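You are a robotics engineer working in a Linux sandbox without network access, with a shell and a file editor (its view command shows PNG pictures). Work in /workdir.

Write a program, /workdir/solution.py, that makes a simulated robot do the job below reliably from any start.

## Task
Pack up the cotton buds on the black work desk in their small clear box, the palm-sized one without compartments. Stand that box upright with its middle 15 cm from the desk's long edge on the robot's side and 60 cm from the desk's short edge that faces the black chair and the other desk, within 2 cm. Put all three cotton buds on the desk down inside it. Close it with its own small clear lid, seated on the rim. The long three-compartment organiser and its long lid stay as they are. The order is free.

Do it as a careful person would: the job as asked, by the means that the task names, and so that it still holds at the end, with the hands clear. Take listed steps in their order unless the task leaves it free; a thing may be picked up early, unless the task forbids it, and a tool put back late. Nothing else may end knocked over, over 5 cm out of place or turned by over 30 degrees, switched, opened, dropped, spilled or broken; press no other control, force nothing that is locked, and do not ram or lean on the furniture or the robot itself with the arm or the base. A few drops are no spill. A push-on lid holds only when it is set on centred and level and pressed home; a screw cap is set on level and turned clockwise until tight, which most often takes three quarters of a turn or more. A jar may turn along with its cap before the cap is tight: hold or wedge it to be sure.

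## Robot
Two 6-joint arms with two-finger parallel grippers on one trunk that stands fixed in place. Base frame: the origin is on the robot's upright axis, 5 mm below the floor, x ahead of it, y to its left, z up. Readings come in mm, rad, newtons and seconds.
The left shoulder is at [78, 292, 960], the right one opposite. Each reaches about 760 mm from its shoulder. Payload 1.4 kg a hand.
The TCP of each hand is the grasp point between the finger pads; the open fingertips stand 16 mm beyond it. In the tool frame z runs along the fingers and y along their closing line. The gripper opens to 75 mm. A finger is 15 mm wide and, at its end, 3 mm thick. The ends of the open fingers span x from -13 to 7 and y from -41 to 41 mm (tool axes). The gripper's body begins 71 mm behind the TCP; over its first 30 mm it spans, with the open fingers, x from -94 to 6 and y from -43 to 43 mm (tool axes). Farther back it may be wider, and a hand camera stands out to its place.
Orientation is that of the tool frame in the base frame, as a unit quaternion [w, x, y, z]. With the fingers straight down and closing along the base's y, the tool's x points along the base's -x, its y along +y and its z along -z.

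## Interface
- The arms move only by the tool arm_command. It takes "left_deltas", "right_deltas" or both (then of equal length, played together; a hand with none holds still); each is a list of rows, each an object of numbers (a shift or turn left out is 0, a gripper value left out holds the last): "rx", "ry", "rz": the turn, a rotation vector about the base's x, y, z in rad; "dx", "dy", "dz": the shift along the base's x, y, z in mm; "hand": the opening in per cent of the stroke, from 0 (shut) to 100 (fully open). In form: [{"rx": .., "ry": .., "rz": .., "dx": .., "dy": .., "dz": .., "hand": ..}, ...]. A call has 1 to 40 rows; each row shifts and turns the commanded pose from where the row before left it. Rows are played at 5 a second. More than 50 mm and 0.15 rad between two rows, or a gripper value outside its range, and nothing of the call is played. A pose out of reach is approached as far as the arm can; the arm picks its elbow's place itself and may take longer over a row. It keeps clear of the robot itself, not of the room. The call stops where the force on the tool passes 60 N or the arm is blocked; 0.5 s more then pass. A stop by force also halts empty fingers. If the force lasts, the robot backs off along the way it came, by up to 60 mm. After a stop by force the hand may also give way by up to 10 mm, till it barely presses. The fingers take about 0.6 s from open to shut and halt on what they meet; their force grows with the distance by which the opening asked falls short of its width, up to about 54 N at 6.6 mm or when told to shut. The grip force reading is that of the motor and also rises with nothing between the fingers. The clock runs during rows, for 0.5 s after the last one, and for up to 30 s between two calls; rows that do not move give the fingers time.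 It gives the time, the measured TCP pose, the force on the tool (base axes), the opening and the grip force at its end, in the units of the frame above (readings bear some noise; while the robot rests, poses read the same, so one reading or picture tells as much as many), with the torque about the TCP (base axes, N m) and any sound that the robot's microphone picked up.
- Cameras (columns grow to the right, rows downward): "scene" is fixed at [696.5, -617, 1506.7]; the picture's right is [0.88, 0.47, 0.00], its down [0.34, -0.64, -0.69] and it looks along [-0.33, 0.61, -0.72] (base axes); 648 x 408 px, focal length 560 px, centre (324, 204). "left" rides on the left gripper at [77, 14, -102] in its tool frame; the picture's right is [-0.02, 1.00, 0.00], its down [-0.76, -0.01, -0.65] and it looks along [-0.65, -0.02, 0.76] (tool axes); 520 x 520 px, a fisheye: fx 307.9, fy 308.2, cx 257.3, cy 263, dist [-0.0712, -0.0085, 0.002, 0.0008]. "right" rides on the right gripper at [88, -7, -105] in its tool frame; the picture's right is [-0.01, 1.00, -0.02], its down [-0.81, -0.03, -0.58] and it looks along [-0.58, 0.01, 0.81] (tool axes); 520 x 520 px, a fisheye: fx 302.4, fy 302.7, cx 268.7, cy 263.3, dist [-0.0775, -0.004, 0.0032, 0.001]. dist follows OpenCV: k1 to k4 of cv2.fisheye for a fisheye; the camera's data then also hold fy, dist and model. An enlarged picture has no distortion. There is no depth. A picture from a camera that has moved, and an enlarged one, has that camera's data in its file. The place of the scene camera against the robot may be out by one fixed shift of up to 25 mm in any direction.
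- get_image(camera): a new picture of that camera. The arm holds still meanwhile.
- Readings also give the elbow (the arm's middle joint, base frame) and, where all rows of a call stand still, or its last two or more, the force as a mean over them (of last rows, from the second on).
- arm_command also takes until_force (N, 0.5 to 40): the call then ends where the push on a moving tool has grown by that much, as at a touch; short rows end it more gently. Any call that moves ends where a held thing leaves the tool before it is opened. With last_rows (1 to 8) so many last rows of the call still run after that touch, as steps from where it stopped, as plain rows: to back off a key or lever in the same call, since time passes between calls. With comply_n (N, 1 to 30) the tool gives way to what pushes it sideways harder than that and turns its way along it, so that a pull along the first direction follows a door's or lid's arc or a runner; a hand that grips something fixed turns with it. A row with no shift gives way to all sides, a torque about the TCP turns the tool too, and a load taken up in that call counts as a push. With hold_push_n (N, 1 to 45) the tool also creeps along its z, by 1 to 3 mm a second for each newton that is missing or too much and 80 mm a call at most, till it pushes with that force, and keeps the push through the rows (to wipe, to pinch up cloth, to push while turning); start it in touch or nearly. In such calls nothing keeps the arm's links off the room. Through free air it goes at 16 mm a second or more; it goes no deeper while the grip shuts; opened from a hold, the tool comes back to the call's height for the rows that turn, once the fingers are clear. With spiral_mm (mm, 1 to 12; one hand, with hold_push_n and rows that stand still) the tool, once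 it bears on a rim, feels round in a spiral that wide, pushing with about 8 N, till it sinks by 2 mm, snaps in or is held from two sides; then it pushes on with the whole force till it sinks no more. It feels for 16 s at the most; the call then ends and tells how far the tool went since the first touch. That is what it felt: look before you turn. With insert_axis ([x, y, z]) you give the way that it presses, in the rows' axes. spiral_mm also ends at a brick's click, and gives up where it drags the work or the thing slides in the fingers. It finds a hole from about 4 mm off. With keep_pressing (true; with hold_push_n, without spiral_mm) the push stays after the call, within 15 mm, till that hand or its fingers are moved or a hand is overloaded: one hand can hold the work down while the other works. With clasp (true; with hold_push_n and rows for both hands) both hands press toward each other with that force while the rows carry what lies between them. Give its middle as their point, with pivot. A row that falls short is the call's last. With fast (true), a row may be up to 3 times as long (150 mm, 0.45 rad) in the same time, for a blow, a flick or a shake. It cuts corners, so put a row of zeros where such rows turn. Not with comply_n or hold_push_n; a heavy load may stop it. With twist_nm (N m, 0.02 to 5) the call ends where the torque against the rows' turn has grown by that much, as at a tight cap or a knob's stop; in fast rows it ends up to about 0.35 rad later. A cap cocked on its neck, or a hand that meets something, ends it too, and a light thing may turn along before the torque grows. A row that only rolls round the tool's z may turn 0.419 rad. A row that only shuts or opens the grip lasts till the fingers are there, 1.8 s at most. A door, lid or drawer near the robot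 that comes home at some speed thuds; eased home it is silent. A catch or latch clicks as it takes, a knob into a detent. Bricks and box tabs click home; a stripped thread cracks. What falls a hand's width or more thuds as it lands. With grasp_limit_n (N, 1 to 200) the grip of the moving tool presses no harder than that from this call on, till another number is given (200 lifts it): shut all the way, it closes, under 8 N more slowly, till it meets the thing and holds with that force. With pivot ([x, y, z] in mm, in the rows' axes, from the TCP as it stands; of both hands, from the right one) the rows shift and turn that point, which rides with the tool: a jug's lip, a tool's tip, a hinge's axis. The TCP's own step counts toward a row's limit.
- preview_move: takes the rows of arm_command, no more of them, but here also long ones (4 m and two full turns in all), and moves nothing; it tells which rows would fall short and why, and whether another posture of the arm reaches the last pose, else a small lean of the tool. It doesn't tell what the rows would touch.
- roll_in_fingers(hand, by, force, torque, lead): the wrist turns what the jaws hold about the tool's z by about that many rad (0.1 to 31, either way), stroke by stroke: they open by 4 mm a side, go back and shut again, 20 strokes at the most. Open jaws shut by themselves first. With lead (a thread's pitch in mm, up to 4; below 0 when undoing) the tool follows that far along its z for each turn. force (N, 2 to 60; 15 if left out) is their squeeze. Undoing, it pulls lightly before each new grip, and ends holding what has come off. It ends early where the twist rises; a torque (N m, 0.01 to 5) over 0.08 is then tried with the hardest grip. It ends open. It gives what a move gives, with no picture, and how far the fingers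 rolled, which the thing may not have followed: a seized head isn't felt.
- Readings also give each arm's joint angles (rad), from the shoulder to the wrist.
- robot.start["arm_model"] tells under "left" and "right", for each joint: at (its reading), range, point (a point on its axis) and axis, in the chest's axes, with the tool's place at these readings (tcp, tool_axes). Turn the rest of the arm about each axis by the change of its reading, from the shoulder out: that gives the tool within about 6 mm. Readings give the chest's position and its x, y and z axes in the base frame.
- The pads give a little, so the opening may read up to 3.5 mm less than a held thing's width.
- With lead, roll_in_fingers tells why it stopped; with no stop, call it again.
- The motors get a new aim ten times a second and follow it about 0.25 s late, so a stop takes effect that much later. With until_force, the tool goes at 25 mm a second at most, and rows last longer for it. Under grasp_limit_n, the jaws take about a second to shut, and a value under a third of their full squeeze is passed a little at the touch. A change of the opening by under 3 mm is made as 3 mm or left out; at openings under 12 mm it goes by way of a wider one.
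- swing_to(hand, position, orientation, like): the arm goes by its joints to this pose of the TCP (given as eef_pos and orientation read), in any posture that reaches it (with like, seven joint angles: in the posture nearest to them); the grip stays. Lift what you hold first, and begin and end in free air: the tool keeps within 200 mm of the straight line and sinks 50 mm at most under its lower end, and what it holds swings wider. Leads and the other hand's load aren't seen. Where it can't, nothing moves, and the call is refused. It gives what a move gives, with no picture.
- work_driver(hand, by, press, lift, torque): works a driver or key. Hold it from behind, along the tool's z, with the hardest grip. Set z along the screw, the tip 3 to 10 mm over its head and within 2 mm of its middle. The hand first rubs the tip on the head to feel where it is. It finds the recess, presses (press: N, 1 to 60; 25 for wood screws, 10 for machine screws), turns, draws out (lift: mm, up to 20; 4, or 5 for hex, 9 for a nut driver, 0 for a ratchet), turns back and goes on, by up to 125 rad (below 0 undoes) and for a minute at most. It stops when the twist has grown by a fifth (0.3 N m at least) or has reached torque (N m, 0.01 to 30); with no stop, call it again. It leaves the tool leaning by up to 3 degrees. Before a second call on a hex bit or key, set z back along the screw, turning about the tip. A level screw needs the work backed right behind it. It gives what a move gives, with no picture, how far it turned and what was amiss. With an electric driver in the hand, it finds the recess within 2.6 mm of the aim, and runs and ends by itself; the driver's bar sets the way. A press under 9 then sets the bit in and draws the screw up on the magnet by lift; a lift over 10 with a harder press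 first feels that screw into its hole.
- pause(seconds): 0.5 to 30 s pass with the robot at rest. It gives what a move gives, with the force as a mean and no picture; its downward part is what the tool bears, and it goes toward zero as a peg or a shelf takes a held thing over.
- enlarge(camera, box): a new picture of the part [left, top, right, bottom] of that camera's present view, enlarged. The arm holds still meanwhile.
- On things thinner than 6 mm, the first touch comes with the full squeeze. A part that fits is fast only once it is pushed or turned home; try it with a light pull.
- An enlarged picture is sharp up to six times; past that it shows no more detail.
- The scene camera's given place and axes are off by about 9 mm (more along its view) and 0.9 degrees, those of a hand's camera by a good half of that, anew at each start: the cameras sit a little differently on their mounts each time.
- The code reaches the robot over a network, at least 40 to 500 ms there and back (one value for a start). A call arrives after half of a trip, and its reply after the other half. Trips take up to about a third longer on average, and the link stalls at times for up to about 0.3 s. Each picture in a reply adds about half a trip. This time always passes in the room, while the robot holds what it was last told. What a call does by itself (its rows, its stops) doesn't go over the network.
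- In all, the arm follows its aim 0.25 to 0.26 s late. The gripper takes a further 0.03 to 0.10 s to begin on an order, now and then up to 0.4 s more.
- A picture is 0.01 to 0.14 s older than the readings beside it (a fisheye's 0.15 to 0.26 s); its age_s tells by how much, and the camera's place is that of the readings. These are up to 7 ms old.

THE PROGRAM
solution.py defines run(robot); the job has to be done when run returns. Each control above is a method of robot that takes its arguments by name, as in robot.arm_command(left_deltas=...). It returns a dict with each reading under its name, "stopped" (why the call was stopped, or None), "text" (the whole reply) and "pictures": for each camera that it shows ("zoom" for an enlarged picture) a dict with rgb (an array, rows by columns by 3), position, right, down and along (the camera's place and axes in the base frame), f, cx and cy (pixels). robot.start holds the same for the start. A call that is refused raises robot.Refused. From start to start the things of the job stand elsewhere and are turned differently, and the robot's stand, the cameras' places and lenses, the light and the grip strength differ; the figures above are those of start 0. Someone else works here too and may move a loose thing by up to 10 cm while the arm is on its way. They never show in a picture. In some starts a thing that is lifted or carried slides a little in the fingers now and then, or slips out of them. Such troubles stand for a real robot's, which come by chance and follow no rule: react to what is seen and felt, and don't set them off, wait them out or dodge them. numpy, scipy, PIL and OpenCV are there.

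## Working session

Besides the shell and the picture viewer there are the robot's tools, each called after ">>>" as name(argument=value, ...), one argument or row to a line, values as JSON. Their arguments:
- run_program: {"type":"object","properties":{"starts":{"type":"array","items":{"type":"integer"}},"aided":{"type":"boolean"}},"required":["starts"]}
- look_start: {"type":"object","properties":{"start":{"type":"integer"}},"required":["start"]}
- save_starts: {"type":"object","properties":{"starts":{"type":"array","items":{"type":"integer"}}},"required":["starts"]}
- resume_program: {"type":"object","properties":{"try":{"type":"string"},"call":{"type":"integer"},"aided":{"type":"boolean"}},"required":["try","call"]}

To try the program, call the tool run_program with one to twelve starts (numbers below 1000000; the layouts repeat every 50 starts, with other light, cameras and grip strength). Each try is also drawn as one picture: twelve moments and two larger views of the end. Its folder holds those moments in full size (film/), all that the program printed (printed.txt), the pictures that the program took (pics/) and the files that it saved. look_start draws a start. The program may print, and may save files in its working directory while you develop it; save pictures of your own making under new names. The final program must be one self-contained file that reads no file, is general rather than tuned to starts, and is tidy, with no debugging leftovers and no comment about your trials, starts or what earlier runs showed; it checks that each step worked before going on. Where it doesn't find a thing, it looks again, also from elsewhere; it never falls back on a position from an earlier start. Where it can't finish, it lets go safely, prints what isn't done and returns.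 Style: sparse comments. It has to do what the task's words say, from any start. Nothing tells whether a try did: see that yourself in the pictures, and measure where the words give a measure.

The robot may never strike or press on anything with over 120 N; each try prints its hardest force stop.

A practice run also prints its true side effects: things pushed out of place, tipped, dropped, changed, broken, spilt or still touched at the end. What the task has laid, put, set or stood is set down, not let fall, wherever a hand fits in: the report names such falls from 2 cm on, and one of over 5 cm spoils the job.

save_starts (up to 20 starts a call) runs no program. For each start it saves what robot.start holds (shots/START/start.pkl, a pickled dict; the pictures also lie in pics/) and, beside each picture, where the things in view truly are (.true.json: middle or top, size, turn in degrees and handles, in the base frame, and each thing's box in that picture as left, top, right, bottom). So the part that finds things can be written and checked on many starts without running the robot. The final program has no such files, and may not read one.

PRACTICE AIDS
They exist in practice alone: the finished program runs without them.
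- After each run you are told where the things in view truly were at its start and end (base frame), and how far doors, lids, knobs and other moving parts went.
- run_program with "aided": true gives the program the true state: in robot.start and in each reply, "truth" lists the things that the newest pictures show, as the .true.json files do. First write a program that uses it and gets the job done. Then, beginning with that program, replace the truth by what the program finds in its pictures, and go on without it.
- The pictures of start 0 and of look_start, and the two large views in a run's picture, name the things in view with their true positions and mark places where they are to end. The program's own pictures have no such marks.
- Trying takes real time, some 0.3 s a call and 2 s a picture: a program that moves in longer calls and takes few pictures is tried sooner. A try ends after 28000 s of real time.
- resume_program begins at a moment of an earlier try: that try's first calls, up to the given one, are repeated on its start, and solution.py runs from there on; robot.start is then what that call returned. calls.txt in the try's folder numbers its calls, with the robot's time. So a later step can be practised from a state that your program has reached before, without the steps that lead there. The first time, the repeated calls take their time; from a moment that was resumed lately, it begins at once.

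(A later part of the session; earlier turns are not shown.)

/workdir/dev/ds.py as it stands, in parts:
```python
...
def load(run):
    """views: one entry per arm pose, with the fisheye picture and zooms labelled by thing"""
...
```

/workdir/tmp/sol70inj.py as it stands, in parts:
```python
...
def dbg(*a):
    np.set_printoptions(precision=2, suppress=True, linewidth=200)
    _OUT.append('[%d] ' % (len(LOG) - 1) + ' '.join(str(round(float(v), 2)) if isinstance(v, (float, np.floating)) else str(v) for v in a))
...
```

>>> run_program(
  starts=[300,302,304,308,309,312,315,317,321,324,327,328],
  aided=true,
)

```text
start 300: the program ran to its end; ended at 653 s after 253 calls; force stops 0; side effects: none; picture: runs/072_start300/film.png
truly, at the start (base frame, mm): cotton bud box middle [475.0, -127.0, 765.0], turned 4.0 degrees; work desk top [731.0, 139.0, 755.0], turned -87.0 degrees; cotton bud middle [407.0, 264.0, 757.0], turned -177.0 degrees; cotton bud middle [415.0, -27.0, 757.0], turned -77.0 degrees; cotton bud middle [514.0, 349.0, 757.0], turned 104.0 degrees; cotton bud box lid middle [588.0, -124.0, 760.0], turned -56.0 degrees
truly, at the end (base frame, mm): cotton bud box middle [523.0, 116.0, 765.0], turned 1.0 degrees; work desk top [731.0, 139.0, 755.0], turned -87.0 degrees; cotton bud middle [519.0, 94.0, 761.0], turned 177.0 degrees; cotton bud middle [518.0, 120.0, 761.0], turned -178.0 degrees; cotton bud middle [518.0, 110.0, 761.0], turned 180.0 degrees; cotton bud box lid middle [523.0, 116.0, 775.0], turned 1.0 degrees; practice tile middle [598.0, 454.0, 760.0], turned 40.0 degrees; sixty second key middle [669.0, 591.0, 845.0], slid to -0.0 (shut 0.0, open 2.0)
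truly, parts that move: sixty second key slides from 0 (shut) to 2 (open) mm: -0 at the start, -0 to -0 on the way, -0 at the end; thirty second key slides from 0 (shut) to 2 (open) mm: -0 at the start, -0 to -0 on the way, -0 at the end
VERDICT goal [ 1. -2.] buds 3 lid [ 0.  0. 10.] 0 setbacks 0 sets 1 presses 1

start 302: the program ran to its end; ended at 710 s after 252 calls; force stops 0; side effects: none; picture: runs/072_start302/film.png
truly, at the start (base frame, mm): cotton bud box middle [472.0, -126.0, 762.0], turned -2.0 degrees; work desk top [710.0, -6.0, 752.0], turned -92.0 degrees; cotton bud middle [387.0, 225.0, 754.0], turned -58.0 degrees; cotton bud middle [397.0, 28.0, 754.0], turned 155.0 degrees; cotton bud middle [637.0, 214.0, 754.0], turned -149.0 degrees; cotton bud box lid middle [674.0, -108.0, 757.0], turned -126.0 degrees; practice tile middle [656.0, 317.0, 757.0], turned 23.0 degrees; sixty second key middle [688.0, 450.0, 842.0], slid to -0.0 (shut 0.0, open 2.0)
truly, at the end (base frame, mm): cotton bud box middle [501.0, -1.0, 762.0], turned -7.0 degrees; work desk top [710.0, -6.0, 752.0], turned -92.0 degrees; cotton bud middle [497.0, -17.0, 758.0], turned -5.0 degrees; cotton bud middle [499.0, 13.0, 758.0], turned 175.0 degrees; cotton bud middle [497.0, 1.0, 758.0], turned 175.0 degrees; cotton bud box lid middle [502.0, -1.0, 772.0], turned 173.0 degrees; thirty second key middle [692.0, 534.0, 842.0], slid to -0.0 (shut 0.0, open 2.0)
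truly, parts that move: sixty second key slides from 0 (shut) to 2 (open) mm: -0 at the start, -0 to -0 on the way, -0 at the end; thirty second key slides from 0 (shut) to 2 (open) mm: -0 at the start, -0 to -0 on the way, -0 at the end
VERDICT goal [1. 8.] buds 3 lid [ 1.  0. 10.] 0 setbacks 0 sets 1 presses 1

start 304: the program ran to its end; ended at 606 s after 242 calls; force stops 0; side effects: none; picture: runs/072_start304/film.png
truly, at the start (base frame, mm): cotton bud box middle [416.0, -318.0, 758.0], turned -1.0 degrees; work desk top [682.0, 13.0, 748.0], turned -94.0 degrees; cotton bud middle [376.0, 94.0, 750.0], turned 142.0 degrees; cotton bud middle [397.0, -155.0, 750.0], turned -81.0 degrees; cotton bud middle [591.0, 96.0, 750.0], turned 161.0 degrees; cotton bud box lid middle [589.0, -108.0, 752.0], turned 150.0 degrees; nail sticker sheet middle [668.0, -352.0, 748.0], its own corners [[643.0, -396.0, 748.0], [704.0, -388.0, 748.0], [694.0, -307.0, 748.0], [632.0, -315.0, 748.0]], 100% lying open
truly, at the end (base frame, mm): cotton bud box middle [473.0, 21.0, 758.0], turned -11.0 degrees; work desk top [682.0, 13.0, 748.0], turned -94.0 degrees; cotton bud middle [466.0, 4.0, 754.0], turned 172.0 degrees; cotton bud middle [470.0, 28.0, 754.0], turned 170.0 degrees; cotton bud middle [467.0, 15.0, 754.0], turned 171.0 degrees; cotton bud box lid middle [473.0, 21.0, 767.0], turned 169.0 degrees; sixty second key middle [671.0, 469.0, 838.0], slid to -0.0 (shut 0.0, open 2.0); thirty second key middle [676.0, 553.0, 838.0], slid to -0.0 (shut 0.0, open 2.0); practice tile middle [638.0, 315.0, 753.0], turned -51.0 degrees
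truly, parts that move: sixty second key slides from 0 (shut) to 2 (open) mm: -0 at the start, -0 to -0 on the way, -0 at the end; thirty second key slides from 0 (shut) to 2 (open) mm: -0 at the start, -0 to -0 on the way, -0 at the end
VERDICT goal [1. 3.] buds 3 lid [0. 0. 9.] 0 setbacks 0 sets 1 presses 1

start 308: the program ran to its end; ended at 1418 s after 509 calls; force stops 0; side effects: none; picture: runs/072_start308/film.png
truly, at the start (base frame, mm): cotton bud box middle [441.0, -249.0, 758.0], turned 0.0 degrees; work desk top [706.0, 50.0, 748.0], turned -89.0 degrees; cotton bud middle [407.0, 234.0, 750.0], turned -3.0 degrees; cotton bud middle [435.0, -169.0, 750.0], turned -131.0 degrees; cotton bud middle [684.0, 153.0, 750.0], turned -81.0 degrees; cotton bud box lid middle [670.0, -28.0, 753.0], turned -104.0 degrees
truly, at the end (base frame, mm): cotton bud box middle [497.0, 36.0, 758.0], turned -4.0 degrees; work desk top [706.0, 50.0, 748.0], turned -89.0 degrees; cotton bud middle [492.0, 26.0, 754.0], turned -3.0 degrees; cotton bud middle [495.0, 50.0, 754.0], turned 176.0 degrees; cotton bud middle [495.0, 40.0, 754.0], turned -6.0 degrees; cotton bud box lid middle [497.0, 36.0, 768.0], turned 176.0 degrees; sixty second key middle [662.0, 504.0, 838.0], slid to -0.0 (shut 0.0, open 2.0); thirty second key middle [661.0, 588.0, 838.0], slid to -0.0 (shut 0.0, open 2.0)
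truly, parts that move: sixty second key slides from 0 (shut) to 2 (open) mm: -0 at the start, -0 to -0 on the way, -0 at the end; thirty second key slides from 0 (shut) to 2 (open) mm: -0 at the start, -0 to -0 on the way, -0 at the end
VERDICT goal [ 1. -0.] buds 3 lid [ 0.  0. 10.] 0 setbacks 0 sets 1 presses 1

start 309: the program ran to its end; ended at 628 s after 252 calls; force stops 0; side effects: none; picture: runs/072_start309/film.png
truly, at the start (base frame, mm): cotton bud box middle [376.0, -143.0, 758.0], turned -1.0 degrees; work desk top [652.0, 134.0, 748.0], turned -86.0 degrees; cotton bud middle [318.0, 172.0, 750.0], turned -79.0 degrees; cotton bud middle [338.0, 47.0, 750.0], turned 167.0 degrees; cotton bud middle [386.0, 288.0, 750.0], turned -74.0 degrees; cotton bud box lid middle [616.0, -107.0, 752.0], turned 23.0 degrees; nail sticker sheet middle [684.0, -229.0, 749.0], its own corners [[665.0, -276.0, 748.0], [725.0, -261.0, 748.0], [704.0, -181.0, 748.0], [644.0, -197.0, 748.0]], 100% lying open
truly, at the end (base frame, mm): cotton bud box middle [443.0, 113.0, 758.0], turned -2.0 degrees; work desk top [652.0, 134.0, 748.0], turned -86.0 degrees; cotton bud middle [443.0, 89.0, 754.0], turned -2.0 degrees; cotton bud middle [441.0, 121.0, 754.0], turned 179.0 degrees; cotton bud middle [442.0, 110.0, 754.0], turned -1.0 degrees; cotton bud box lid middle [444.0, 113.0, 767.0], turned -2.0 degrees; sixty second key middle [582.0, 585.0, 838.0], slid to -0.0 (shut 0.0, open 2.0); practice tile middle [610.0, 432.0, 753.0], turned 49.0 degrees; nail lamp middle [613.0, 629.0, 793.0], turned -86.0 degrees
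truly, parts that move: sixty second key slides from 0 (shut) to 2 (open) mm: -0 at the start, -0 to -0 on the way, -0 at the end; thirty second key slides from 0 (shut) to 2 (open) mm: -0 at the start, -0 to -0 on the way, -0 at the end
VERDICT goal [-0.  4.] buds 3 lid [1. 0. 9.] 0 setbacks 0 sets 1 presses 1

start 312: the program ran to its end; ended at 576 s after 227 calls; force stops 0; side effects: none; picture: runs/072_start312/film.png
truly, at the start (base frame, mm): cotton bud box middle [336.0, -239.0, 760.0], turned 3.0 degrees; work desk top [650.0, 59.0, 750.0], turned -89.0 degrees; cotton bud middle [342.0, 238.0, 752.0], turned -171.0 degrees; cotton bud middle [339.0, 61.0, 752.0], turned 43.0 degrees; cotton bud middle [421.0, 217.0, 752.0], turned 132.0 degrees; cotton bud box lid middle [538.0, -183.0, 754.0], turned -39.0 degrees; nail sticker sheet middle [667.0, -305.0, 750.0], its own corners [[645.0, -352.0, 750.0], [706.0, -339.0, 750.0], [688.0, -259.0, 750.0], [628.0, -272.0, 750.0]], 100% lying open; practice tile middle [556.0, 407.0, 755.0], turned -26.0 degrees
truly, at the end (base frame, mm): cotton bud box middle [439.0, 45.0, 760.0], turned 4.0 degrees; work desk top [650.0, 59.0, 750.0], turned -89.0 degrees; cotton bud middle [437.0, 29.0, 756.0], turned -179.0 degrees; cotton bud middle [436.0, 52.0, 756.0], turned 3.0 degrees; cotton bud middle [436.0, 39.0, 756.0], turned -177.0 degrees; cotton bud box lid middle [439.0, 45.0, 769.0], turned 4.0 degrees; sixty second key middle [600.0, 513.0, 840.0], slid to -0.0 (shut 0.0, open 2.0); practice tile middle [556.0, 407.0, 755.0], turned -26.0 degrees; thirty second key middle [598.0, 597.0, 840.0], slid to -0.0 (shut 0.0, open 2.0); nail lamp middle [633.0, 555.0, 795.0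], turned -89.0 degrees
truly, parts that move: sixty second key slides from 0 (shut) to 2 (open) mm: -0 at the start, -0 to -0 on the way, -0 at the end; thirty second key slides from 0 (shut) to 2 (open) mm: -0 at the start, -0 to -0 on the way, -0 at the end
VERDICT goal [-1. -0.] buds 3 lid [0. 0. 9.] 0 setbacks 0 sets 1 presses 1

start 315: the program ran to its end; ended at 648 s after 246 calls; force stops 0; side effects: none; picture: runs/072_start315/film.png
truly, at the start (base frame, mm): cotton bud box middle [457.0, -186.0, 753.0], turned 7.0 degrees; work desk top [646.0, 149.0, 743.0], turned -86.0 degrees; cotton bud middle [426.0, 228.0, 745.0], turned -56.0 degrees; cotton bud middle [307.0, 52.0, 745.0], turned 101.0 degrees; cotton bud middle [634.0, 253.0, 745.0], turned 102.0 degrees; cotton bud box lid middle [533.0, 9.0, 748.0], turned 26.0 degrees; practice tile middle [574.0, 449.0, 748.0], turned 21.0 degrees
truly, at the end (base frame, mm): cotton bud box middle [437.0, 123.0, 753.0], turned 7.0 degrees; work desk top [646.0, 149.0, 743.0], turned -86.0 degrees; cotton bud middle [433.0, 117.0, 749.0], turned 6.0 degrees; cotton bud middle [431.0, 140.0, 749.0], turned 6.0 degrees; cotton bud middle [432.0, 126.0, 749.0], turned -174.0 degrees; cotton bud box lid middle [437.0, 122.0, 763.0], turned 7.0 degrees; sixty second key middle [574.0, 599.0, 833.0], slid to -0.0 (shut 0.0, open 2.0); practice tile middle [574.0, 449.0, 748.0], turned 21.0 degrees; thirty second key middle [568.0, 683.0, 833.0], slid to -0.0 (shut 0.0, open 2.0); nail lamp middle [605.0, 644.0, 788.0], turned -86.0 degrees
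truly, parts that move: sixty second key slides from 0 (shut) to 2 (open) mm: -0 at the start, -0 to -0 on the way, -0 at the end; thirty second key slides from 0 (shut) to 2 (open) mm: -0 at the start, -0 to -0 on the way, -0 at the end
VERDICT goal [-0. -1.] buds 3 lid [ 0. -1. 10.] 0 setbacks 0 sets 1 presses 1

start 317: the program ran to its end; ended at 658 s after 273 calls; force stops 0; side effects: none; picture: runs/072_start317/film.png
truly, at the start (base frame, mm): cotton bud box middle [405.0, -206.0, 759.0], turned 1.0 degrees; work desk top [639.0, 141.0, 749.0], turned -84.0 degrees; cotton bud middle [408.0, 309.0, 751.0], turned -114.0 degrees; cotton bud middle [353.0, -100.0, 751.0], turned -76.0 degrees; cotton bud middle [559.0, 142.0, 751.0], turned -9.0 degrees; cotton bud box lid middle [589.0, 38.0, 753.0], turned 153.0 degrees
truly, at the end (base frame, mm): cotton bud box middle [425.0, 107.0, 759.0], turned 9.0 degrees; work desk top [639.0, 141.0, 749.0], turned -84.0 degrees; cotton bud middle [422.0, 96.0, 755.0], turned -172.0 degrees; cotton bud middle [417.0, 127.0, 755.0], turned -170.0 degrees; cotton bud middle [419.0, 119.0, 755.0], turned 11.0 degrees; cotton bud box lid middle [425.0, 107.0, 768.0], turned -171.0 degrees; sixty second key middle [551.0, 589.0, 839.0], slid to -0.0 (shut 0.0, open 2.0); thirty second key middle [543.0, 672.0, 839.0], slid to -0.0 (shut 0.0, open 2.0); nail lamp middle [581.0, 634.0, 794.0], turned -84.0 degrees; practice tile middle [606.0, 466.0, 754.0], turned 2.0 degrees
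truly, parts that move: sixty second key slides from 0 (shut) to 2 (open) mm: -0 at the start, -0 to -0 on the way, -0 at the end; thirty second key slides from 0 (shut) to 2 (open) mm: -0 at the start, -0 to -0 on the way, -0 at the end
VERDICT goal [-6. -2.] buds 3 lid [0. 0. 9.] 0 setbacks 0 sets 2 presses 1

start 321: the program ran to its end; ended at 721 s after 277 calls; force stops 0; side effects: none; picture: runs/072_start321/film.png
truly, at the start (base frame, mm): cotton bud box middle [442.0, -271.0, 768.0], turned -5.0 degrees; work desk top [699.0, 34.0, 758.0], turned -93.0 degrees; cotton bud middle [409.0, 229.0, 760.0], turned 145.0 degrees; cotton bud middle [368.0, -177.0, 760.0], turned -118.0 degrees; cotton bud middle [576.0, 229.0, 760.0], turned 117.0 degrees; cotton bud box lid middle [631.0, 31.0, 762.0], turned -153.0 degrees
truly, at the end (base frame, mm): cotton bud box middle [489.0, 32.0, 768.0], turned 2.0 degrees; work desk top [699.0, 34.0, 758.0], turned -93.0 degrees; cotton bud middle [487.0, 15.0, 764.0], turned -178.0 degrees; cotton bud middle [485.0, 44.0, 764.0], turned -179.0 degrees; cotton bud middle [485.0, 34.0, 764.0], turned -179.0 degrees; cotton bud box lid middle [489.0, 32.0, 777.0], turned -178.0 degrees; sixty second key middle [682.0, 490.0, 848.0], slid to -0.0 (shut 0.0, open 2.0); practice tile middle [639.0, 346.0, 763.0], turned -40.0 degrees; thirty second key middle [687.0, 573.0, 848.0], slid to -0.0 (shut 0.0, open 2.0)
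truly, parts that move: sixty second key slides from 0 (shut) to 2 (open) mm: -0 at the start, -0 to -0 on the way, -0 at the end; thirty second key slides from 0 (shut) to 2 (open) mm: -0 at the start, -0 to -0 on the way, -0 at the end
VERDICT goal [ 0. -3.] buds 3 lid [0. 0. 9.] 0 setbacks 1 sets 1 presses 1

start 324: the program ran to its end; ended at 949 s after 326 calls; force stops 0; side effects: none; picture: runs/072_start324/film.png
truly, at the start (base frame, mm): cotton bud box middle [410.0, -224.0, 755.0], turned -6.0 degrees; work desk top [713.0, 41.0, 745.0], turned -93.0 degrees; cotton bud middle [435.0, 33.0, 747.0], turned 104.0 degrees; cotton bud middle [408.0, -44.0, 747.0], turned -43.0 degrees; cotton bud middle [656.0, 44.0, 747.0], turned 113.0 degrees; cotton bud box lid middle [581.0, -101.0, 749.0], turned 51.0 degrees
truly, at the end (base frame, mm): cotton bud box middle [508.0, 45.0, 755.0], turned 6.0 degrees; work desk top [713.0, 41.0, 745.0], turned -93.0 degrees; cotton bud middle [504.0, 32.0, 751.0], turned -176.0 degrees; cotton bud middle [502.0, 55.0, 751.0], turned 7.0 degrees; cotton bud middle [505.0, 39.0, 751.0], turned -173.0 degrees; cotton bud box lid middle [508.0, 45.0, 764.0], turned 6.0 degrees; practice tile middle [638.0, 381.0, 750.0], turned 3.0 degrees; sixty second key middle [696.0, 497.0, 835.0], slid to -0.0 (shut 0.0, open 2.0)
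truly, parts that move: sixty second key slides from 0 (shut) to 2 (open) mm: -0 at the start, -0 to -0 on the way, -0 at the end; thirty second key slides from 0 (shut) to 2 (open) mm: -0 at the start, -0 to -0 on the way, -0 at the end
VERDICT goal [5. 3.] buds 3 lid [0. 0. 9.] 0 setbacks 1 sets 2 presses 3

start 327: the program ran to its end; ended at 1005 s after 380 calls; force stops 0; side effects: none; picture: runs/072_start327/film.png
truly, at the start (base frame, mm): cotton bud box middle [520.0, -187.0, 769.0], turned 11.0 degrees; work desk top [729.0, 129.0, 760.0], turned -84.0 degrees; cotton bud middle [464.0, 349.0, 762.0], turned 126.0 degrees; cotton bud middle [386.0, 57.0, 762.0], turned 88.0 degrees; cotton bud middle [676.0, 253.0, 762.0], turned 48.0 degrees; cotton bud box lid middle [582.0, -16.0, 764.0], turned -17.0 degrees; practice tile middle [663.0, 465.0, 764.0], turned -9.0 degrees
truly, at the end (base frame, mm): cotton bud box middle [522.0, 96.0, 769.0], turned -66.0 degrees; work desk top [729.0, 129.0, 760.0], turned -84.0 degrees; cotton bud middle [508.0, 85.0, 766.0], turned 117.0 degrees; cotton bud middle [533.0, 96.0, 766.0], turned -66.0 degrees; cotton bud middle [519.0, 90.0, 766.0], turned -64.0 degrees; cotton bud box lid middle [522.0, 96.0, 779.0], turned -67.0 degrees; sixty second key middle [641.0, 577.0, 849.0], slid to -0.0 (shut 0.0, open 2.0); thirty second key middle [632.0, 660.0, 849.0], slid to -0.0 (shut 0.0, open 2.0); practice tile middle [663.0, 465.0, 764.0], turned -9.0 degrees
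truly, parts that move: sixty second key slides from 0 (shut) to 2 (open) mm: -0 at the start, -0 to -0 on the way, -0 at the end; thirty second key slides from 0 (shut) to 2 (open) mm: -0 at the start, -0 to -0 on the way, -0 at the end
VERDICT goal [ 1. -1.] buds 3 lid [ 0.  0. 10.] 0 setbacks 1 sets 1 presses 3

start 328: the program ran to its end; ended at 710 s after 275 calls; force stops 0; side effects: none; picture: runs/072_start328/film.png
truly, at the start (base frame, mm): cotton bud box middle [525.0, -59.0, 769.0], turned 2.0 degrees; work desk top [719.0, 25.0, 759.0], turned -92.0 degrees; cotton bud middle [463.0, 207.0, 761.0], turned 115.0 degrees; cotton bud middle [420.0, 58.0, 761.0], turned -23.0 degrees; cotton bud middle [644.0, 277.0, 761.0], turned -120.0 degrees; cotton bud box lid middle [689.0, -65.0, 764.0], turned -83.0 degrees; practice tile middle [650.0, 360.0, 764.0], turned 20.0 degrees
truly, at the end (base frame, mm): cotton bud box middle [511.0, 18.0, 769.0], turned -5.0 degrees; work desk top [719.0, 25.0, 759.0], turned -92.0 degrees; cotton bud middle [507.0, 25.0, 765.0], turned 174.0 degrees; cotton bud middle [506.0, 3.0, 765.0], turned -4.0 degrees; cotton bud middle [507.0, 15.0, 765.0], turned 176.0 degrees; cotton bud box lid middle [512.0, 18.0, 779.0], turned 175.0 degrees; practice tile middle [650.0, 360.0, 764.0], turned 20.0 degrees; sixty second key middle [698.0, 481.0, 849.0], slid to -0.0 (shut 0.0, open 2.0)
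truly, parts that move: sixty second key slides from 0 (shut) to 2 (open) mm: -0 at the start, -0 to -0 on the way, -0 at the end; thirty second key slides from 0 (shut) to 2 (open) mm: -0 at the start, -0 to -0 on the way, -0 at the end
VERDICT goal [ 2. -4.] buds 3 lid [ 1.  0. 10.] 0 setbacks 0 sets 1 presses 1
```

```bash
cd /workdir && grep -vE '^\[[0-9]+\] (go|   |tip|edge|\s)' runs/072_start308/dbg.txt | cut -c1-150 | awk 'NR>20' | grep -vE "cotton bud" | head -190
```

```text
[44] budcand 0.65 [682.5 150. ]
[45] bud scene [-1.18  2.18]
[47] bud right [-1.52  3.8 ]
[47] PICK right 0.15 [0. 0. 0.]
[49] bud right [-0.91  5.3 ]
[53] TRUE bud [407.0, 234.0, 750.0] -3.0 0 [748.0, 752.0]
[53] TRUE bud [433.0, -170.0, 772.0] -131.0 2 [769.0, 775.0]
[53] TRUE bud [684.0, 153.0, 750.0] -81.0 0 [748.0, 752.0]
[56] see right box 0.85 [ 0.71 -0.73] [ 0.12 -0.33  0.28]
[65] see right box 0.84 [-0.42  0.72] [-0.25 -0.15  0.21]
[66] PACKED 1 1 [array([0.61, 8.55, 6.  , 0.  ])]
[66] TRUE bud [407.0, 234.0, 750.0] -3.0 0 [748.0, 752.0]
[66] TRUE bud [442.0, -240.0, 754.0] -180.0 0 [752.0, 756.0]
[66] TRUE bud [684.0, 153.0, 750.0] -81.0 0 [748.0, 752.0]
[66] TRUE bud box [441.0, -248.0, 758.0] 0.0 0 [748.0, 768.0]
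[68] see right box 0.84 [0.37 0.22] [-0.08 -0.14  0.02]
[68] BRING right left [ 440. -246.] [416.77  -2.23]
[70] see right box 0.87 [-0.03  0.26] [-0.   -0.2   0.16]
[74] TAKE box right 0.1 59.9 [ 0.65 -0.12 18.26] [3.1 0.7 4.5]
[79] TRUE bud box [417.0, -5.0, 758.0] 1.0 0 [748.0, 768.0]
[79] TRUE bud box lid [670.0, -28.0, 753.0] -104.0 0 [748.0, 757.0]
[82] see left box 0.93 [  2.91 -17.8 ] [ 3.52 -2.31 -1.53]
[85] see right box 0.92 [-0.89 11.35] [2.55 0.45 0.27]
[86] PACKED 1 1 [array([ 0.71,  8.55,  6.  , -0.  ])]
[86] TRUE bud [407.0, 234.0, 750.0] -3.0 0 [748.0, 752.0]
[86] TRUE bud [417.0, 3.0, 754.0] -179.0 0 [752.0, 756.0]
[86] TRUE bud [684.0, 153.0, 750.0] -81.0 0 [748.0, 752.0]
[86] TRUE bud box [417.0, -5.0, 758.0] 1.0 0 [748.0, 768.0]
[89] see left box 0.91 [-0.16 -0.66] [ 0.46 -0.12  0.12]
[91] see left box 0.9 [-0.63  0.5 ] [-0.58 -0.55  0.44]
[93] see left box 0.91 [-0.7  -1.08] [-0.04  0.38 -0.67]
[95] see left box 0.92 [ 0.73 -0.29] [-0.3   0.09  0.15]
[97] bud left [-2.99  2.57]
[97] PICK left 0.15 [0. 0. 0.]
[99] bud left [-3.36  2.28]
[103] TRUE bud [405.0, 235.0, 775.0] -3.0 26 [771.0, 779.0]
[103] TRUE bud [417.0, 3.0, 754.0] -179.0 0 [752.0, 756.0]
[103] TRUE bud [684.0, 153.0, 750.0] -81.0 0 [748.0, 752.0]
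[106] see left box 0.88 [-0.76  1.24] [-0.52 -0.18  0.49]
[113] see left box 0.92 [ 0.56 -0.99] [ 0.31  0.03 -0.02]
[114] PACKED 2 2 [array([0.77, 8.55, 6.  , 0.  ]), array([ 0.25, -9.15,  6.  ,  0.  ])]
[114] TRUE bud [417.0, -14.0, 754.0] 1.0 0 [752.0, 756.0]
[114] TRUE bud [417.0, 3.0, 754.0] -179.0 0 [752.0, 756.0]
[114] TRUE bud [684.0, 153.0, 750.0] -81.0 0 [748.0, 752.0]
[114] TRUE bud box [417.0, -5.0, 758.0] 1.0 0 [748.0, 768.0]
[116] bud left [1.39 3.07]
[116] PICK left 0.55 [17.13  1.72 11.37]
[118] bud left [6.45 0.95]
[123] TRUE bud [417.0, -14.0, 754.0] 1.0 0 [752.0, 756.0]
[123] TRUE bud [417.0, 3.0, 754.0] -179.0 0 [752.0, 756.0]
[123] TRUE bud [676.0, 159.0, 760.0] -73.0 102 [756.0, 765.0]
[126] see left box 0.79 [ 1.41 -0.1 ] [ 1.11 -0.25 -0.05]
[133] see left box 0.93 [ 0.25 -1.05] [-0.08 -0.06 -0.01]
[134] PACKED 3 3 [array([ 0.74, 11.87,  6.  ,  0.03]), array([ 1.9 ,  1.  ,  6.  , -0.03]), array([  0.28, -12.16,   6.  ,  -0.03])]
[134] TRUE bud [417.0, -18.0, 754.0] 0.0 0 [752.0, 756.0]
[134] TRUE bud [417.0, 6.0, 754.0] -178.0 60 [751.0, 757.0]
[134] TRUE bud [419.0, -4.0, 754.0] -1.0 60 [751.0, 757.0]
[134] TRUE bud box [417.0, -5.0, 758.0] 1.0 0 [748.0, 768.0]
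[137] see right lid 0.63 [-0.52  0.07] [-0.68 -0.12  0.39]
[139] see right box 0.91 [0.64 0.61] [0.95 0.31 0.11]
[140] PACKED 3 3 [array([ 0.75, 11.85,  6.  ,  0.  ]), array([  0.12, -12.16,   6.  ,  -0.03]), array([ 1.74,  1.  ,  6.  , -0.03])]
[140] TRUE bud [417.0, -18.0, 754.0] 0.0 0 [752.0, 756.0]
[140] TRUE bud [417.0, 6.0, 754.0] -178.0 60 [751.0, 757.0]
[140] TRUE bud [419.0, -4.0, 754.0] -1.0 60 [751.0, 757.0]
[140] TRUE bud box [417.0, -5.0, 758.0] 1.0 0 [748.0, 768.0]
[142] see right box 0.91 [0.15 0.03] [0.12 0.24 0.11]
[142] BRING right right [416.08  -4.84] [ 418.36 -165.49]
[144] see right box 0.86 [-0.23 -0.33] [-0.34  0.18  0.4 ]
[148] TAKE box right 0.1 59.6 [ 0.85 -0.24 17.52] [1.5 0.9 3.9]
[153] TRUE bud box [421.0, -166.0, 758.0] 0.0 0 [748.0, 768.0]
[153] TRUE bud box lid [670.0, -28.0, 753.0] -104.0 0 [748.0, 757.0]
[155] see right box 0.89 [-0.81  0.4 ] [-0.52 -0.16  0.15]
[157] see right lid 0.62 [1.22 0.1 ] [-0.71  0.63 -0.19]
[159] see right box 0.9 [-0.16 -0.04] [-0.21 -0.33  0.22]
[160] PACKED 3 3 [array([ 0.52, 11.85,  6.  ,  0.  ]), array([  0.21, -12.16,   6.  ,  -0.03]), array([ 1.68,  1.01,  6.  , -0.03])]
[160] TRUE bud [421.0, -178.0, 754.0] -1.0 0 [752.0, 756.0]
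[160] TRUE bud [421.0, -154.0, 754.0] -179.0 60 [751.0, 757.0]
[160] TRUE bud [422.0, -165.0, 754.0] -2.0 60 [751.0, 757.0]
[160] TRUE bud box [421.0, -166.0, 758.0] 0.0 0 [748.0, 768.0]
[160] DRAG right 0.6 1.4 [661.92 -27.31] [623.46 -26.94]
[166] TRUE bud box [421.0, -166.0, 758.0] 0.0 0 [748.0, 768.0]
[166] TRUE bud box lid [671.0, -23.0, 753.0] -103.0 0 [748.0, 757.0]
[168] see right lid 0.61 [36.25  4.98] [-0.78  0.44 -0.3 ]
[170] see right box 0.91 [ 0.3  -0.12] [-0.26 -0.2   0.22]
[171] PACKED 3 3 [array([ 1.64,  1.01,  6.  , -0.03]), array([  0.11, -12.16,   6.  ,  -0.03]), array([ 0.47, 11.85,  6.  , -0.  ])]
[171] TRUE bud [421.0, -178.0, 754.0] -1.0 0 [752.0, 756.0]
[171] TRUE bud [421.0, -154.0, 754.0] -179.0 60 [751.0, 757.0]
[171] TRUE bud [422.0, -165.0, 754.0] -2.0 60 [751.0, 757.0]
[171] TRUE bud box [421.0, -166.0, 758.0] 0.0 0 [748.0, 768.0]
[171] DRAG right 0.6 1.4 [659.89 -22.4 ] [629.36 -22.79]
[178] TRUE bud box [421.0, -166.0, 758.0] 0.0 0 [748.0, 768.0]
[178] TRUE bud box lid [668.0, -23.0, 753.0] -104.0 0 [748.0, 757.0]
[180] see right lid 0.58 [23.77  0.44] [0.91 0.74 0.09]
[182] see right box 0.9 [ 0.3  -0.02] [ 0.23 -0.33  0.22]
[183] PACKED 3 3 [array([ 0.58, 11.85,  6.  ,  0.  ]), array([ 1.69,  1.01,  6.  , -0.03]), array([  0.11, -12.16,   6.  ,  -0.03])]
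[183] TRUE bud [421.0, -178.0, 754.0] -1.0 0 [752.0, 756.0]
[183] TRUE bud [421.0, -154.0, 754.0] -179.0 60 [751.0, 757.0]
[183] TRUE bud [422.0, -165.0, 754.0] -2.0 60 [751.0, 757.0]
[183] TRUE bud box [421.0, -166.0, 758.0] 0.0 0 [748.0, 768.0]
[183] DRAG right 0.6 1.4 [659.49 -22.26] [619.52 -22.79]
[190] TRUE bud box [421.0, -166.0, 758.0] 0.0 0 [748.0, 768.0]
[190] TRUE bud box lid [661.0, -23.0, 753.0] -104.0 0 [748.0, 757.0]
[192] see right lid 0.6 [29.74  0.24] [-0.19  0.72  0.21]
[194] see right box 0.9 [-0.18 -0.14] [-0.13 -0.3   0.09]
[195] PACKED 3 3 [array([ 0.57, 11.85,  6.  ,  0.  ]), array([  0.06, -12.16,   6.  ,  -0.03]), array([ 1.75,  1.  ,  6.  , -0.03])]
[195] TRUE bud [421.0, -178.0, 754.0] -1.0 0 [752.0, 756.0]
[195] TRUE bud [421.0, -154.0, 754.0] -179.0 60 [751.0, 757.0]
[195] TRUE bud [422.0, -165.0, 754.0] -2.0 60 [751.0, 757.0]
[195] TRUE bud box [421.0, -166.0, 758.0] 0.0 0 [748.0, 768.0]
[195] DRAG right 0.6 1.4 [658.98 -22.36] [603.66 -23.06]
[206] TRUE bud box [421.0, -166.0, 758.0] 0.0 0 [748.0, 768.0]
[206] TRUE bud box lid [609.0, -13.0, 781.0] -102.0 107 [748.0, 815.0]
[208] see right lid NOT
[210] see right lid 0.76 [56.81  9.73] [-0.24  0.56 -0.32]
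[212] see right box 0.9 [0.13 0.08] [-0.1  -0.22  0.06]
[213] PACKED 3 3 [array([ 0.57, 11.85,  6.  ,  0.  ]), array([  0.03, -12.16,   6.  ,  -0.03]), array([ 1.71,  1.01,  6.  , -0.03])]
[213] TRUE bud [421.0, -178.0, 754.0] -1.0 0 [752.0, 756.0]
[213] TRUE bud [421.0, -154.0, 754.0] -179.0 60 [751.0, 757.0]
[213] TRUE bud [422.0, -165.0, 754.0] -2.0 60 [751.0, 757.0]
[213] TRUE bud box [421.0, -166.0, 758.0] 0.0 0 [748.0, 768.0]
[213] DRAG left 0.7 1.4 [655.97 -14.35] [625.47 -15.87]
[221] TRUE bud box [421.0, -166.0, 758.0] 0.0 0 [748.0, 768.0]
[221] TRUE bud box lid [668.0, -16.0, 753.0] -95.0 0 [748.0, 757.0]
[224] see right lid 0.7 [27.   -0.73] [-0.42  0.94  0.1 ]
[226] see right box 0.91 [ 0.25 -0.16] [ 0.03 -0.26 -0.2 ]
[227] PACKED 3 3 [array([ 1.73,  1.01,  6.  , -0.03]), array([  0.11, -12.16,   6.  ,  -0.03]), array([ 0.61, 11.85,  6.  ,  0.  ])]
[227] TRUE bud [421.0, -178.0, 754.0] -1.0 0 [752.0, 756.0]
[227] TRUE bud [421.0, -154.0, 754.0] -179.0 60 [751.0, 757.0]
[227] TRUE bud [422.0, -165.0, 754.0] -2.0 60 [751.0, 757.0]
[227] TRUE bud box [421.0, -166.0, 758.0] 0.0 0 [748.0, 768.0]
[227] DRAG left 0.7 1.4 [656.78 -15.98] [626.25 -17.24]
[235] TRUE bud box [421.0, -166.0, 758.0] 0.0 0 [748.0, 768.0]
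[235] TRUE bud box lid [664.0, -17.0, 753.0] -95.0 0 [748.0, 757.0]
[238] see right lid 0.69 [24.12  0.06] [-0.    0.68 -0.2 ]
[240] see right box 0.89 [ 0.11 -0.08] [-0.37 -0.34 -0.21]
[241] PACKED 3 3 [array([  0.21, -12.16,   6.  ,  -0.03]), array([ 1.72,  1.01,  6.  , -0.03]), array([ 0.62, 11.85,  6.  , -0.  ])]
[241] TRUE bud [421.0, -178.0, 754.0] -1.0 0 [752.0, 756.0]
[241] TRUE bud [421.0, -154.0, 754.0] -179.0 60 [751.0, 757.0]
[241] TRUE bud [422.0, -165.0, 754.0] -2.0 60 [751.0, 757.0]
[241] TRUE bud box [421.0, -166.0, 758.0] 0.0 0 [748.0, 768.0]
[241] DRAG left 0.7 1.4 [656.97 -16.9 ] [618.29 -18.32]
[249] TRUE bud box [421.0, -166.0, 758.0] 0.0 0 [748.0, 768.0]
[249] TRUE bud box lid [659.0, -20.0, 753.0] -95.0 0 [748.0, 757.0]
[252] see right lid 0.69 [29.41 -1.04] [-0.45  0.41 -0.17]
[254] see right box 0.9 [ 0.24 -0.04] [ 0.   -0.39  0.03]
[255] PACKED 3 3 [array([ 0.66, 11.85,  6.  ,  0.  ]), array([  0.23, -12.16,   6.  ,  -0.03]), array([ 1.78,  1.  ,  6.  , -0.03])]
[255] TRUE bud [421.0, -178.0, 754.0] -1.0 0 [752.0, 756.0]
[255] TRUE bud [421.0, -154.0, 754.0] -179.0 60 [751.0, 757.0]
[255] TRUE bud [422.0, -165.0, 754.0] -2.0 60 [751.0, 757.0]
[255] TRUE bud box [421.0, -166.0, 758.0] 0.0 0 [748.0, 768.0]
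[255] DRAG left 0.7 1.4 [657.45 -19.05] [602.93 -20.51]
[267] TRUE bud box [421.0, -166.0, 758.0] 0.0 0 [748.0, 768.0]
[267] TRUE bud box lid [622.0, -20.0, 782.0] -102.0 90 [748.0, 815.0]
[270] see right lid 0.61 [53.89 -9.42] [-0.06  0.63 -0.23]
[272] see right box 0.9 [0.09 0.16] [ 0.03 -0.29  0.02]
[273] PACKED 3 3 [array([  0.11, -12.16,   6.  ,  -0.03]), array([ 0.57, 11.85,  6.  ,  0.  ]), array([ 1.52,  1.01,  6.  , -0.03])]
[273] TRUE bud [421.0, -178.0, 754.0] -1.0 0 [752.0, 756.0]
[273] TRUE bud [421.0, -154.0, 754.0] -179.0 60 [751.0, 757.0]
[273] TRUE bud [422.0, -165.0, 754.0] -2.0 60 [751.0, 757.0]
[273] TRUE bud box [421.0, -166.0, 758.0] 0.0 0 [748.0, 768.0]
[273] DRAG right 0.7 1.4 [662.28 -29.62] [606.03 -28.46]
[284] TRUE bud box [421.0, -166.0, 758.0] 0.0 0 [748.0, 768.0]
[284] TRUE bud box lid [655.0, -32.0, 753.0] -103.0 0 [748.0, 757.0]
[286] see right lid 0.63 [42.04 -2.8 ] [-0.47  0.92 -0.15]
[288] see right box 0.91 [ 0.03 -0.1 ] [ 0.33 -0.27 -0.  ]
[289] PACKED 3 3 [array([  0.1 , -12.16,   6.  ,  -0.03]), array([ 0.72, 11.85,  6.  ,  0.  ]), array([ 1.67,  1.01,  6.  , -0.03])]
[289] TRUE bud [421.0, -178.0, 754.0] -1.0 0 [752.0, 756.0]
[289] TRUE bud [421.0, -154.0, 754.0] -179.0 60 [751.0, 757.0]
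[289] TRUE bud [422.0, -165.0, 754.0] -2.0 60 [751.0, 757.0]
[289] TRUE bud box [421.0, -166.0, 758.0] 0.0 0 [748.0, 768.0]
[289] DRAG right 0.6 -1.4 [662.21 -31.61] [582.86 -29.27]
[299] TRUE bud box [421.0, -166.0, 758.0] 0.0 0 [748.0, 768.0]
[299] TRUE bud box lid [642.0, -32.0, 753.0] -103.0 0 [748.0, 757.0]
[301] see right lid 0.66 [56.94 -1.77] [-0.78  0.75 -0.02]
[303] see right box 0.91 [ 0.02 -0.43] [ 0.21 -0.28  0.02]
[304] PACKED 3 3 [array([ 1.76,  1.  ,  6.  , -0.03]), array([ 0.65, 11.85,  6.  ,  0.  ]), array([  0.22, -12.16,   6.  ,  -0.03])]
[304] TRUE bud [421.0, -178.0, 754.0] -1.0 0 [752.0, 756.0]
[304] TRUE bud [421.0, -154.0, 754.0] -179.0 60 [751.0, 757.0]
[304] TRUE bud [422.0, -165.0, 754.0] -2.0 60 [751.0, 757.0]
[304] TRUE bud box [421.0, -166.0, 758.0] 0.0 0 [748.0, 768.0]
[304] DRAG right 0.6 1.4 [654.71 -31.38] [555.95 -28.47]
[312] TRUE bud box [421.0, -166.0, 758.0] 0.0 0 [748.0, 768.0]
[312] TRUE bud box lid [630.0, -32.0, 753.0] -104.0 0 [748.0, 757.0]
[314] see right lid 0.69 [76.58 -2.7 ] [-0.8   1.03 -0.07]
[316] see right box 0.9 [-0.2  -0.09] [ 0.15 -0.39 -0.1 ]
[317] PACKED 3 3 [array([  0.1 , -12.16,   6.  ,  -0.03]), array([ 1.61,  1.01,  6.  , -0.03]), array([ 0.6 , 11.85,  6.  ,  0.  ])]
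[317] TRUE bud [421.0, -178.0, 754.0] -1.0 0 [752.0, 756.0]
[317] TRUE bud [421.0, -154.0, 754.0] -179.0 60 [751.0, 757.0]
[317] TRUE bud [422.0, -165.0, 754.0] -2.0 60 [751.0, 757.0]
[317] TRUE bud box [421.0, -166.0, 758.0] 0.0 0 [748.0, 768.0]
```

```bash
cd /workdir && cat > tmp/dr2.py <<'E'
import re,glob,numpy as np
for d in sorted(glob.glob('runs/0[5-9]*')):
    try: L=open(d+'/dbg.txt').read().split('\n')
    except: continue
    out=[]
    for k,l in enumerate(L):
        m=re.match(r'\[(\d+)\] DRAG (\w+) (\S+) (\S+) \[(.*?)\] \[(.*?)\]',l)
        if not m: continue
        P,Q=(np.array(m[i].split(),float) for i in (5,6))
        if 'GOAL' in L[k-1] or P[0]<560: continue
        def lid(ls):
            for x in ls:
                mm=re.search(r'TRUE bud box lid \[(.*?)\] (\S+) (\S+)',x)
                if mm: return np.array(mm[1].split(','),float),float(mm[2]),float(mm[3])
        a,b=lid(L[k::-1]),lid(L[k:])
        if a is None:
            t=open(d+'/printed.txt').read() 
            a=(np.r_[P,0],0,0); first=True
        else: first=False
        if b is None or np.linalg.norm(a[0][:2]-P)>40 or first and np.linalg.norm(b[0][:2]-P)>np.linalg.norm(Q-P)+25: continue
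        u=(Q-P)/np.linalg.norm(Q-P)
        out.append('%s t%s r%s %d->%d%s%s'%(m[2][0],m[3],m[4],np.linalg.norm(Q-P),(b[0]-a[0])[:2]@u,'?' if first else '',' FLIP' if b[2]>20 else ''))
    if out: print(d[5:],' | '.join(out))
E
python3 tmp/dr2.py | cut -c1-600
```

```text
050_start24 r t0.3 r1.4 98->58
050_start26 l t0.6 r1.4 98->77 | l t0.3 r1.4 83->66
050_start52 r t0.7 r1.4 98->66 | r t0.4 r1.4 98->79
050_start58 r t0.6 r1.4 30->20 | r t0.6 r1.4 74->65 | r t0.4 r1.4 98->90
050_start59 r t0.4 r1.4 98->143
050_start77 l t0.5 r1.4 98->89
050_start78 r t0.6 r1.4 34->0 | r t0.6 r1.4 82->22
052_start103 r t0.6 r1.4 98->85 | r t0.3 r1.4 98->89
052_start104 r t0.3 r1.4 95->79
052_start105 r t0.4 r1.4 98->79
052_start114 r t0.5 r1.4 98->86 | r t0.3 r1.4 93->79
052_start121 l t0.6 r1.4 98->91
052_start123 r t0.5 r1.4 98->90 | r t0.3 r1.4 98->77
052_start75 l t0.7 r1.4 26->14 | l t0.6 r1.4 26->12 | l t0.6 r1.4 46->33 | l t0.5 r1.4 98->78
053_start121 l t0.6 r1.4 98->91
054_start121 l t0.6 r1.4 98->91
055_start121 l t0.6 r1.4 98->91 | l t0.4 r1.4 98->90
055_start171 l t0.6 r1.4 98->96
055_start21 l t0.6 r1.4 98->96
055_start54 r t0.3 r1.4 98->88
055_start64 r t0.6 r1.4 98->96 | r t0.3 r1.4 98->90
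055_start71 l t0.6 r1.4 98->84 | l t0.3 r1.4 98->90
058_start109 r t0.4 r1.4 98->87
058_start111 l t0.5 r1.4 98->0
058_start116 r t0.2 r1.4 98->88
058_start117 l t0.5 r1.4 98->92
058_start121 l t0.6 r1.4 98->87 | l t0.3 r1.4 98->90
058_start171 l t0.7 r1.4 98->91
058_start21 l t0.6 r1.4 98->95
058_start71 l t0.6 r1.4 98->82 | l t0.3 r1.4 95->86
062_start119 r t0.3 r1.4 98->81
062_start122 r t0.2 r1.4 98->88
062_start124 r t0.3 r1.4 98->85
062_start125 l t0.7 r1.4 26->13 | l t0.6 r1.4 25->13 | l t0.6 r1.4 41->25 | l t0.6 r1.4 98->83 | l t0.3 r1.4 93->81
062_start126 l t0.6 r1.4 98->83 | l t0.2 r1.4 71->58
062_start127 l t0.5 r1.4 98->-15 | r t0.4 r1.4 98->97 | r t0.3 r1.4 88->76
062_start128 r t0.6 r1.4 35->0 | r t0.6 r1.4 91->25
062_start150 r t0.3 r1.4 98->89
062_start152 r t0.7 r1.4 98->53 | r t0.5 r1.4 98->80 | r t0.3 r1.4 66->55
062_start158 r t0.6 r1.4 36->25 | r t0.6 r1.4 98->86 | r t0.3 r1.4 98->85
063_start150 r t0.3 r1.4 98->89
064_start150 r t0.3 r1.4 98->89
065_start202 r t0.7 r1.4 98->86 | r t0.4 r1.4 98->90
065_start203 r t0.6 r1.4 98->87 | r t0.3 r1.4 98->89
065_start204 r t0.3 r1.4 98->89
065_start205 r t0.4 r1.4 98->74
065_start208 r t0.6 r1.4 38->25 | r t0.6 r1.4 98->82 | r t0.3 r1.4 98->82
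065_start214 r t0.6 r1.4 98->85 | r t0.3 r1.4 94->81
067_start221 l t0.6 r1.4 98->94
070_start214 r t0.6 r1.4 98->83 | r t0.2 r1.4 87->74
070_start217 l t0.5 r1.4 98->74
070_start219 r t0.3 r1.4 98->86
070_start222 r t0.2 r1.4 98->87
070_start223 r t0.5 r1.4 98->0
070_start224 r t0.3 r1.4 98->86
071_start250 r t0.4 r1.4 98->91
071_start254 r t0.3 r1.4 98->88
071_start255 r t0.4 r1.4 95->60
071_start261 l t0.5 r1.4 98->0
072_start300 r t0.3 r1.4 98->89
072_start302 r t0.7 r1.4 98->77 | r t0.4 r1.4 98->81
072_start304 r t0.3 r1.4 98->86
072_start308 r t0.6 r1.4 38->0 | r t0.6 r1.4 30->2 | r t0.6 r1.4 39->6 | r t0.6 r1.4 55->51 FLIP | l t0.7 r1.4 30->4 | l t0.7 r1.4 38->5 | l t0.7 r1.4 54->36 FLIP | r t0.6 r-1.4 79->12 | r t0.6 r1.4 98->11 | r t0.6 r1.4 98->14 | r t0.5 r1.4 98->9 | r t0.5 r1.4 98->12 | r t0.4 r1.4 98->64 FLIP | r t0.3 r1.4 98->62 FLIP
072_start309 r t0.4 r1.4 98->88
072_start317 l t0.4 r1.4 98->89
072_start321 l t0.6 r1.4 98->95
072_start324 r t0.3 r1.4 98->81
072_start327 l t0.5 r1.4 98->90
072_start328 r t0.6 r1.4 31->0 | r t0.6 r1.4 82->20
```

```bash
cd /workdir && grep -E 'DRAG|GOAL|miss ' runs/072_start308/dbg.txt | tail -32 | cut -c1-150; for d in runs/072*; do echo $d $(grep -E 'GOAL' $d/dbg.txt | sed -E 's/.*GOAL \[ *(\S+) +(\S+).*\] \[.*/(\1,\2)/') $(grep DRAG $d/dbg.txt | tail -1 | cut -d' ' -f3-5); done; python3 - <<'E'
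import pickle,numpy as np,glob
s=pickle.load(open(sorted(glob.glob('shots/*/start.pkl'))[0],'rb'))
print(s['arm_model']['right']['range'])
E
```

```text
[392] DRAG right 0.3 1.4 [561.78 -28.71] [463.07 -25.35]
[395]    miss [-21.61  -4.85   0.  ] [4.2 2.5 2.5]
[396]    miss [-4.41 -2.05  0.  ] [5.3 3.3 0.6]
[397]    miss [ 0.99 -0.45  0.  ] [5.4 3.  0.9]
[404] DRAG right 0.3 1.4 [553.4 -27.7] [462.43 -25.32]
[408]    miss [-30.37  -3.5   -0.  ] [5.  2.4 3.2]
[409]    miss [ 5.93 -0.9   0.  ] [4.  2.4 0.3]
[410]    miss [7.33 0.1  0.  ] [-1.2 -0.9  1.4]
[411]    miss [7.43 2.   0.  ] [-3.4 -1.7  3.3]
[412]    miss [6.63 1.7  0.  ] [-5.2 -2.1  4.1]
[413]    miss [5.83 2.2  0.  ] [-6.4 -2.9  6.5]
[414]    miss [5.23 2.3  0.  ] [-7.7 -2.8  6. ]
[415]    miss [4.63 2.2  0.  ] [-9.4 -4.5  7.7]
[423] DRAG right 0.2 1.4 [543.41 -27.07] [461.86 -25.34]
[428]    miss [-29.24  -4.02  -0.  ] [6.1 2.9 2.6]
[429]    miss [ 6.46 -2.42  0.  ] [5.  2.8 1.5]
[430]    miss [ 8.16 -0.02  0.  ] [-0.9 -1.2  1.1]
[431]    miss [8.76 1.48 0.  ] [-3.1 -2.4  1.8]
[432]    miss [7.26 1.68 0.  ] [-5.7 -2.9  3. ]
[433]    miss [6.76 1.88 0.  ] [-6.4 -3.1  4.8]
[434]    miss [4.76 1.58 0.  ] [-6.9 -3.3  5.1]
[435]    miss [2.66 1.38 0.  ] [-8.4 -3.5  4.9]
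[493] GOAL [ -41.13 -170.38   14.74] [-12.5  -0.3]
[493] DRAG right 0.1 -1.4 [ 442.58 -134.34] [483.71  36.04]
[496]    miss [-4.94  8.11  0.  ] [-9.7 -8.8  6.2]
[497]    miss [-3.14 -4.29 -0.  ] [-6.  -6.   5.2]
[498]    miss [-3.14 -4.29 -0.  ] [6.3 2.8 5. ]
[499]    miss [-2.74 -4.19 -0.  ] [5.9 3.4 5. ]
[500]    miss [-2.34 -3.59 -0.  ] [5.8 3.9 5.1]
[501]    miss [-2.14 -2.59 -0.  ] [6.8 3.7 4. ]
[502]    miss [-1.84 -1.89 -0.  ] [7.  3.8 4.5]
[507] GOAL [ 3.57  1.68 14.57] [-12.5  -0.3]
runs/072_start300 (-29.46,-271.93) (2.78,5.68) (1.68,-2.01) left 0.1 1.4
runs/072_start302 (-43.56,-125.06) (3.42,3.01) right 0.1 -1.4
runs/072_start304 (8.74,-158.08) (1.03,3.98) right 0.1 -1.4
runs/072_start308 (-41.13,-170.38) (3.57,1.68) right 0.1 -1.4
runs/072_start309 (16.69,-226.89) (3.7,8.28) (2.18,2.26) left 0.1 0.0
runs/072_start312 (16.14,-87.85) (-0.02,1.34) left 0.1 1.4
runs/072_start315 (21.85,-9.61) (1.5,-0.17) left 0.1 0.0
runs/072_start317 (39.76,19.62) (-0.4,-1.66) left 0.1 0.0
runs/072_start321 (-33.66,109.63) (2.11,-2.43) left 0.1 1.4
runs/072_start324 (-37.93,-99.44) (4.63,3.24) left 0.2 1.4
runs/072_start327 (-30.71,-285.29) (5.86,7.18) (3.46,-1.03) left 0.1 1.4
runs/072_start328 (-54.3,-168.57) (3.19,-1.32) right 0.1 -1.4
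[[-2.58309, 3.01942], [-1.53589, 2.05949], [0.0, 0.0], [0.03491, 3.05433], [-1.53589, 1.53589], [0.03491, 3.10669], [-2.05949, 2.05949]]
```

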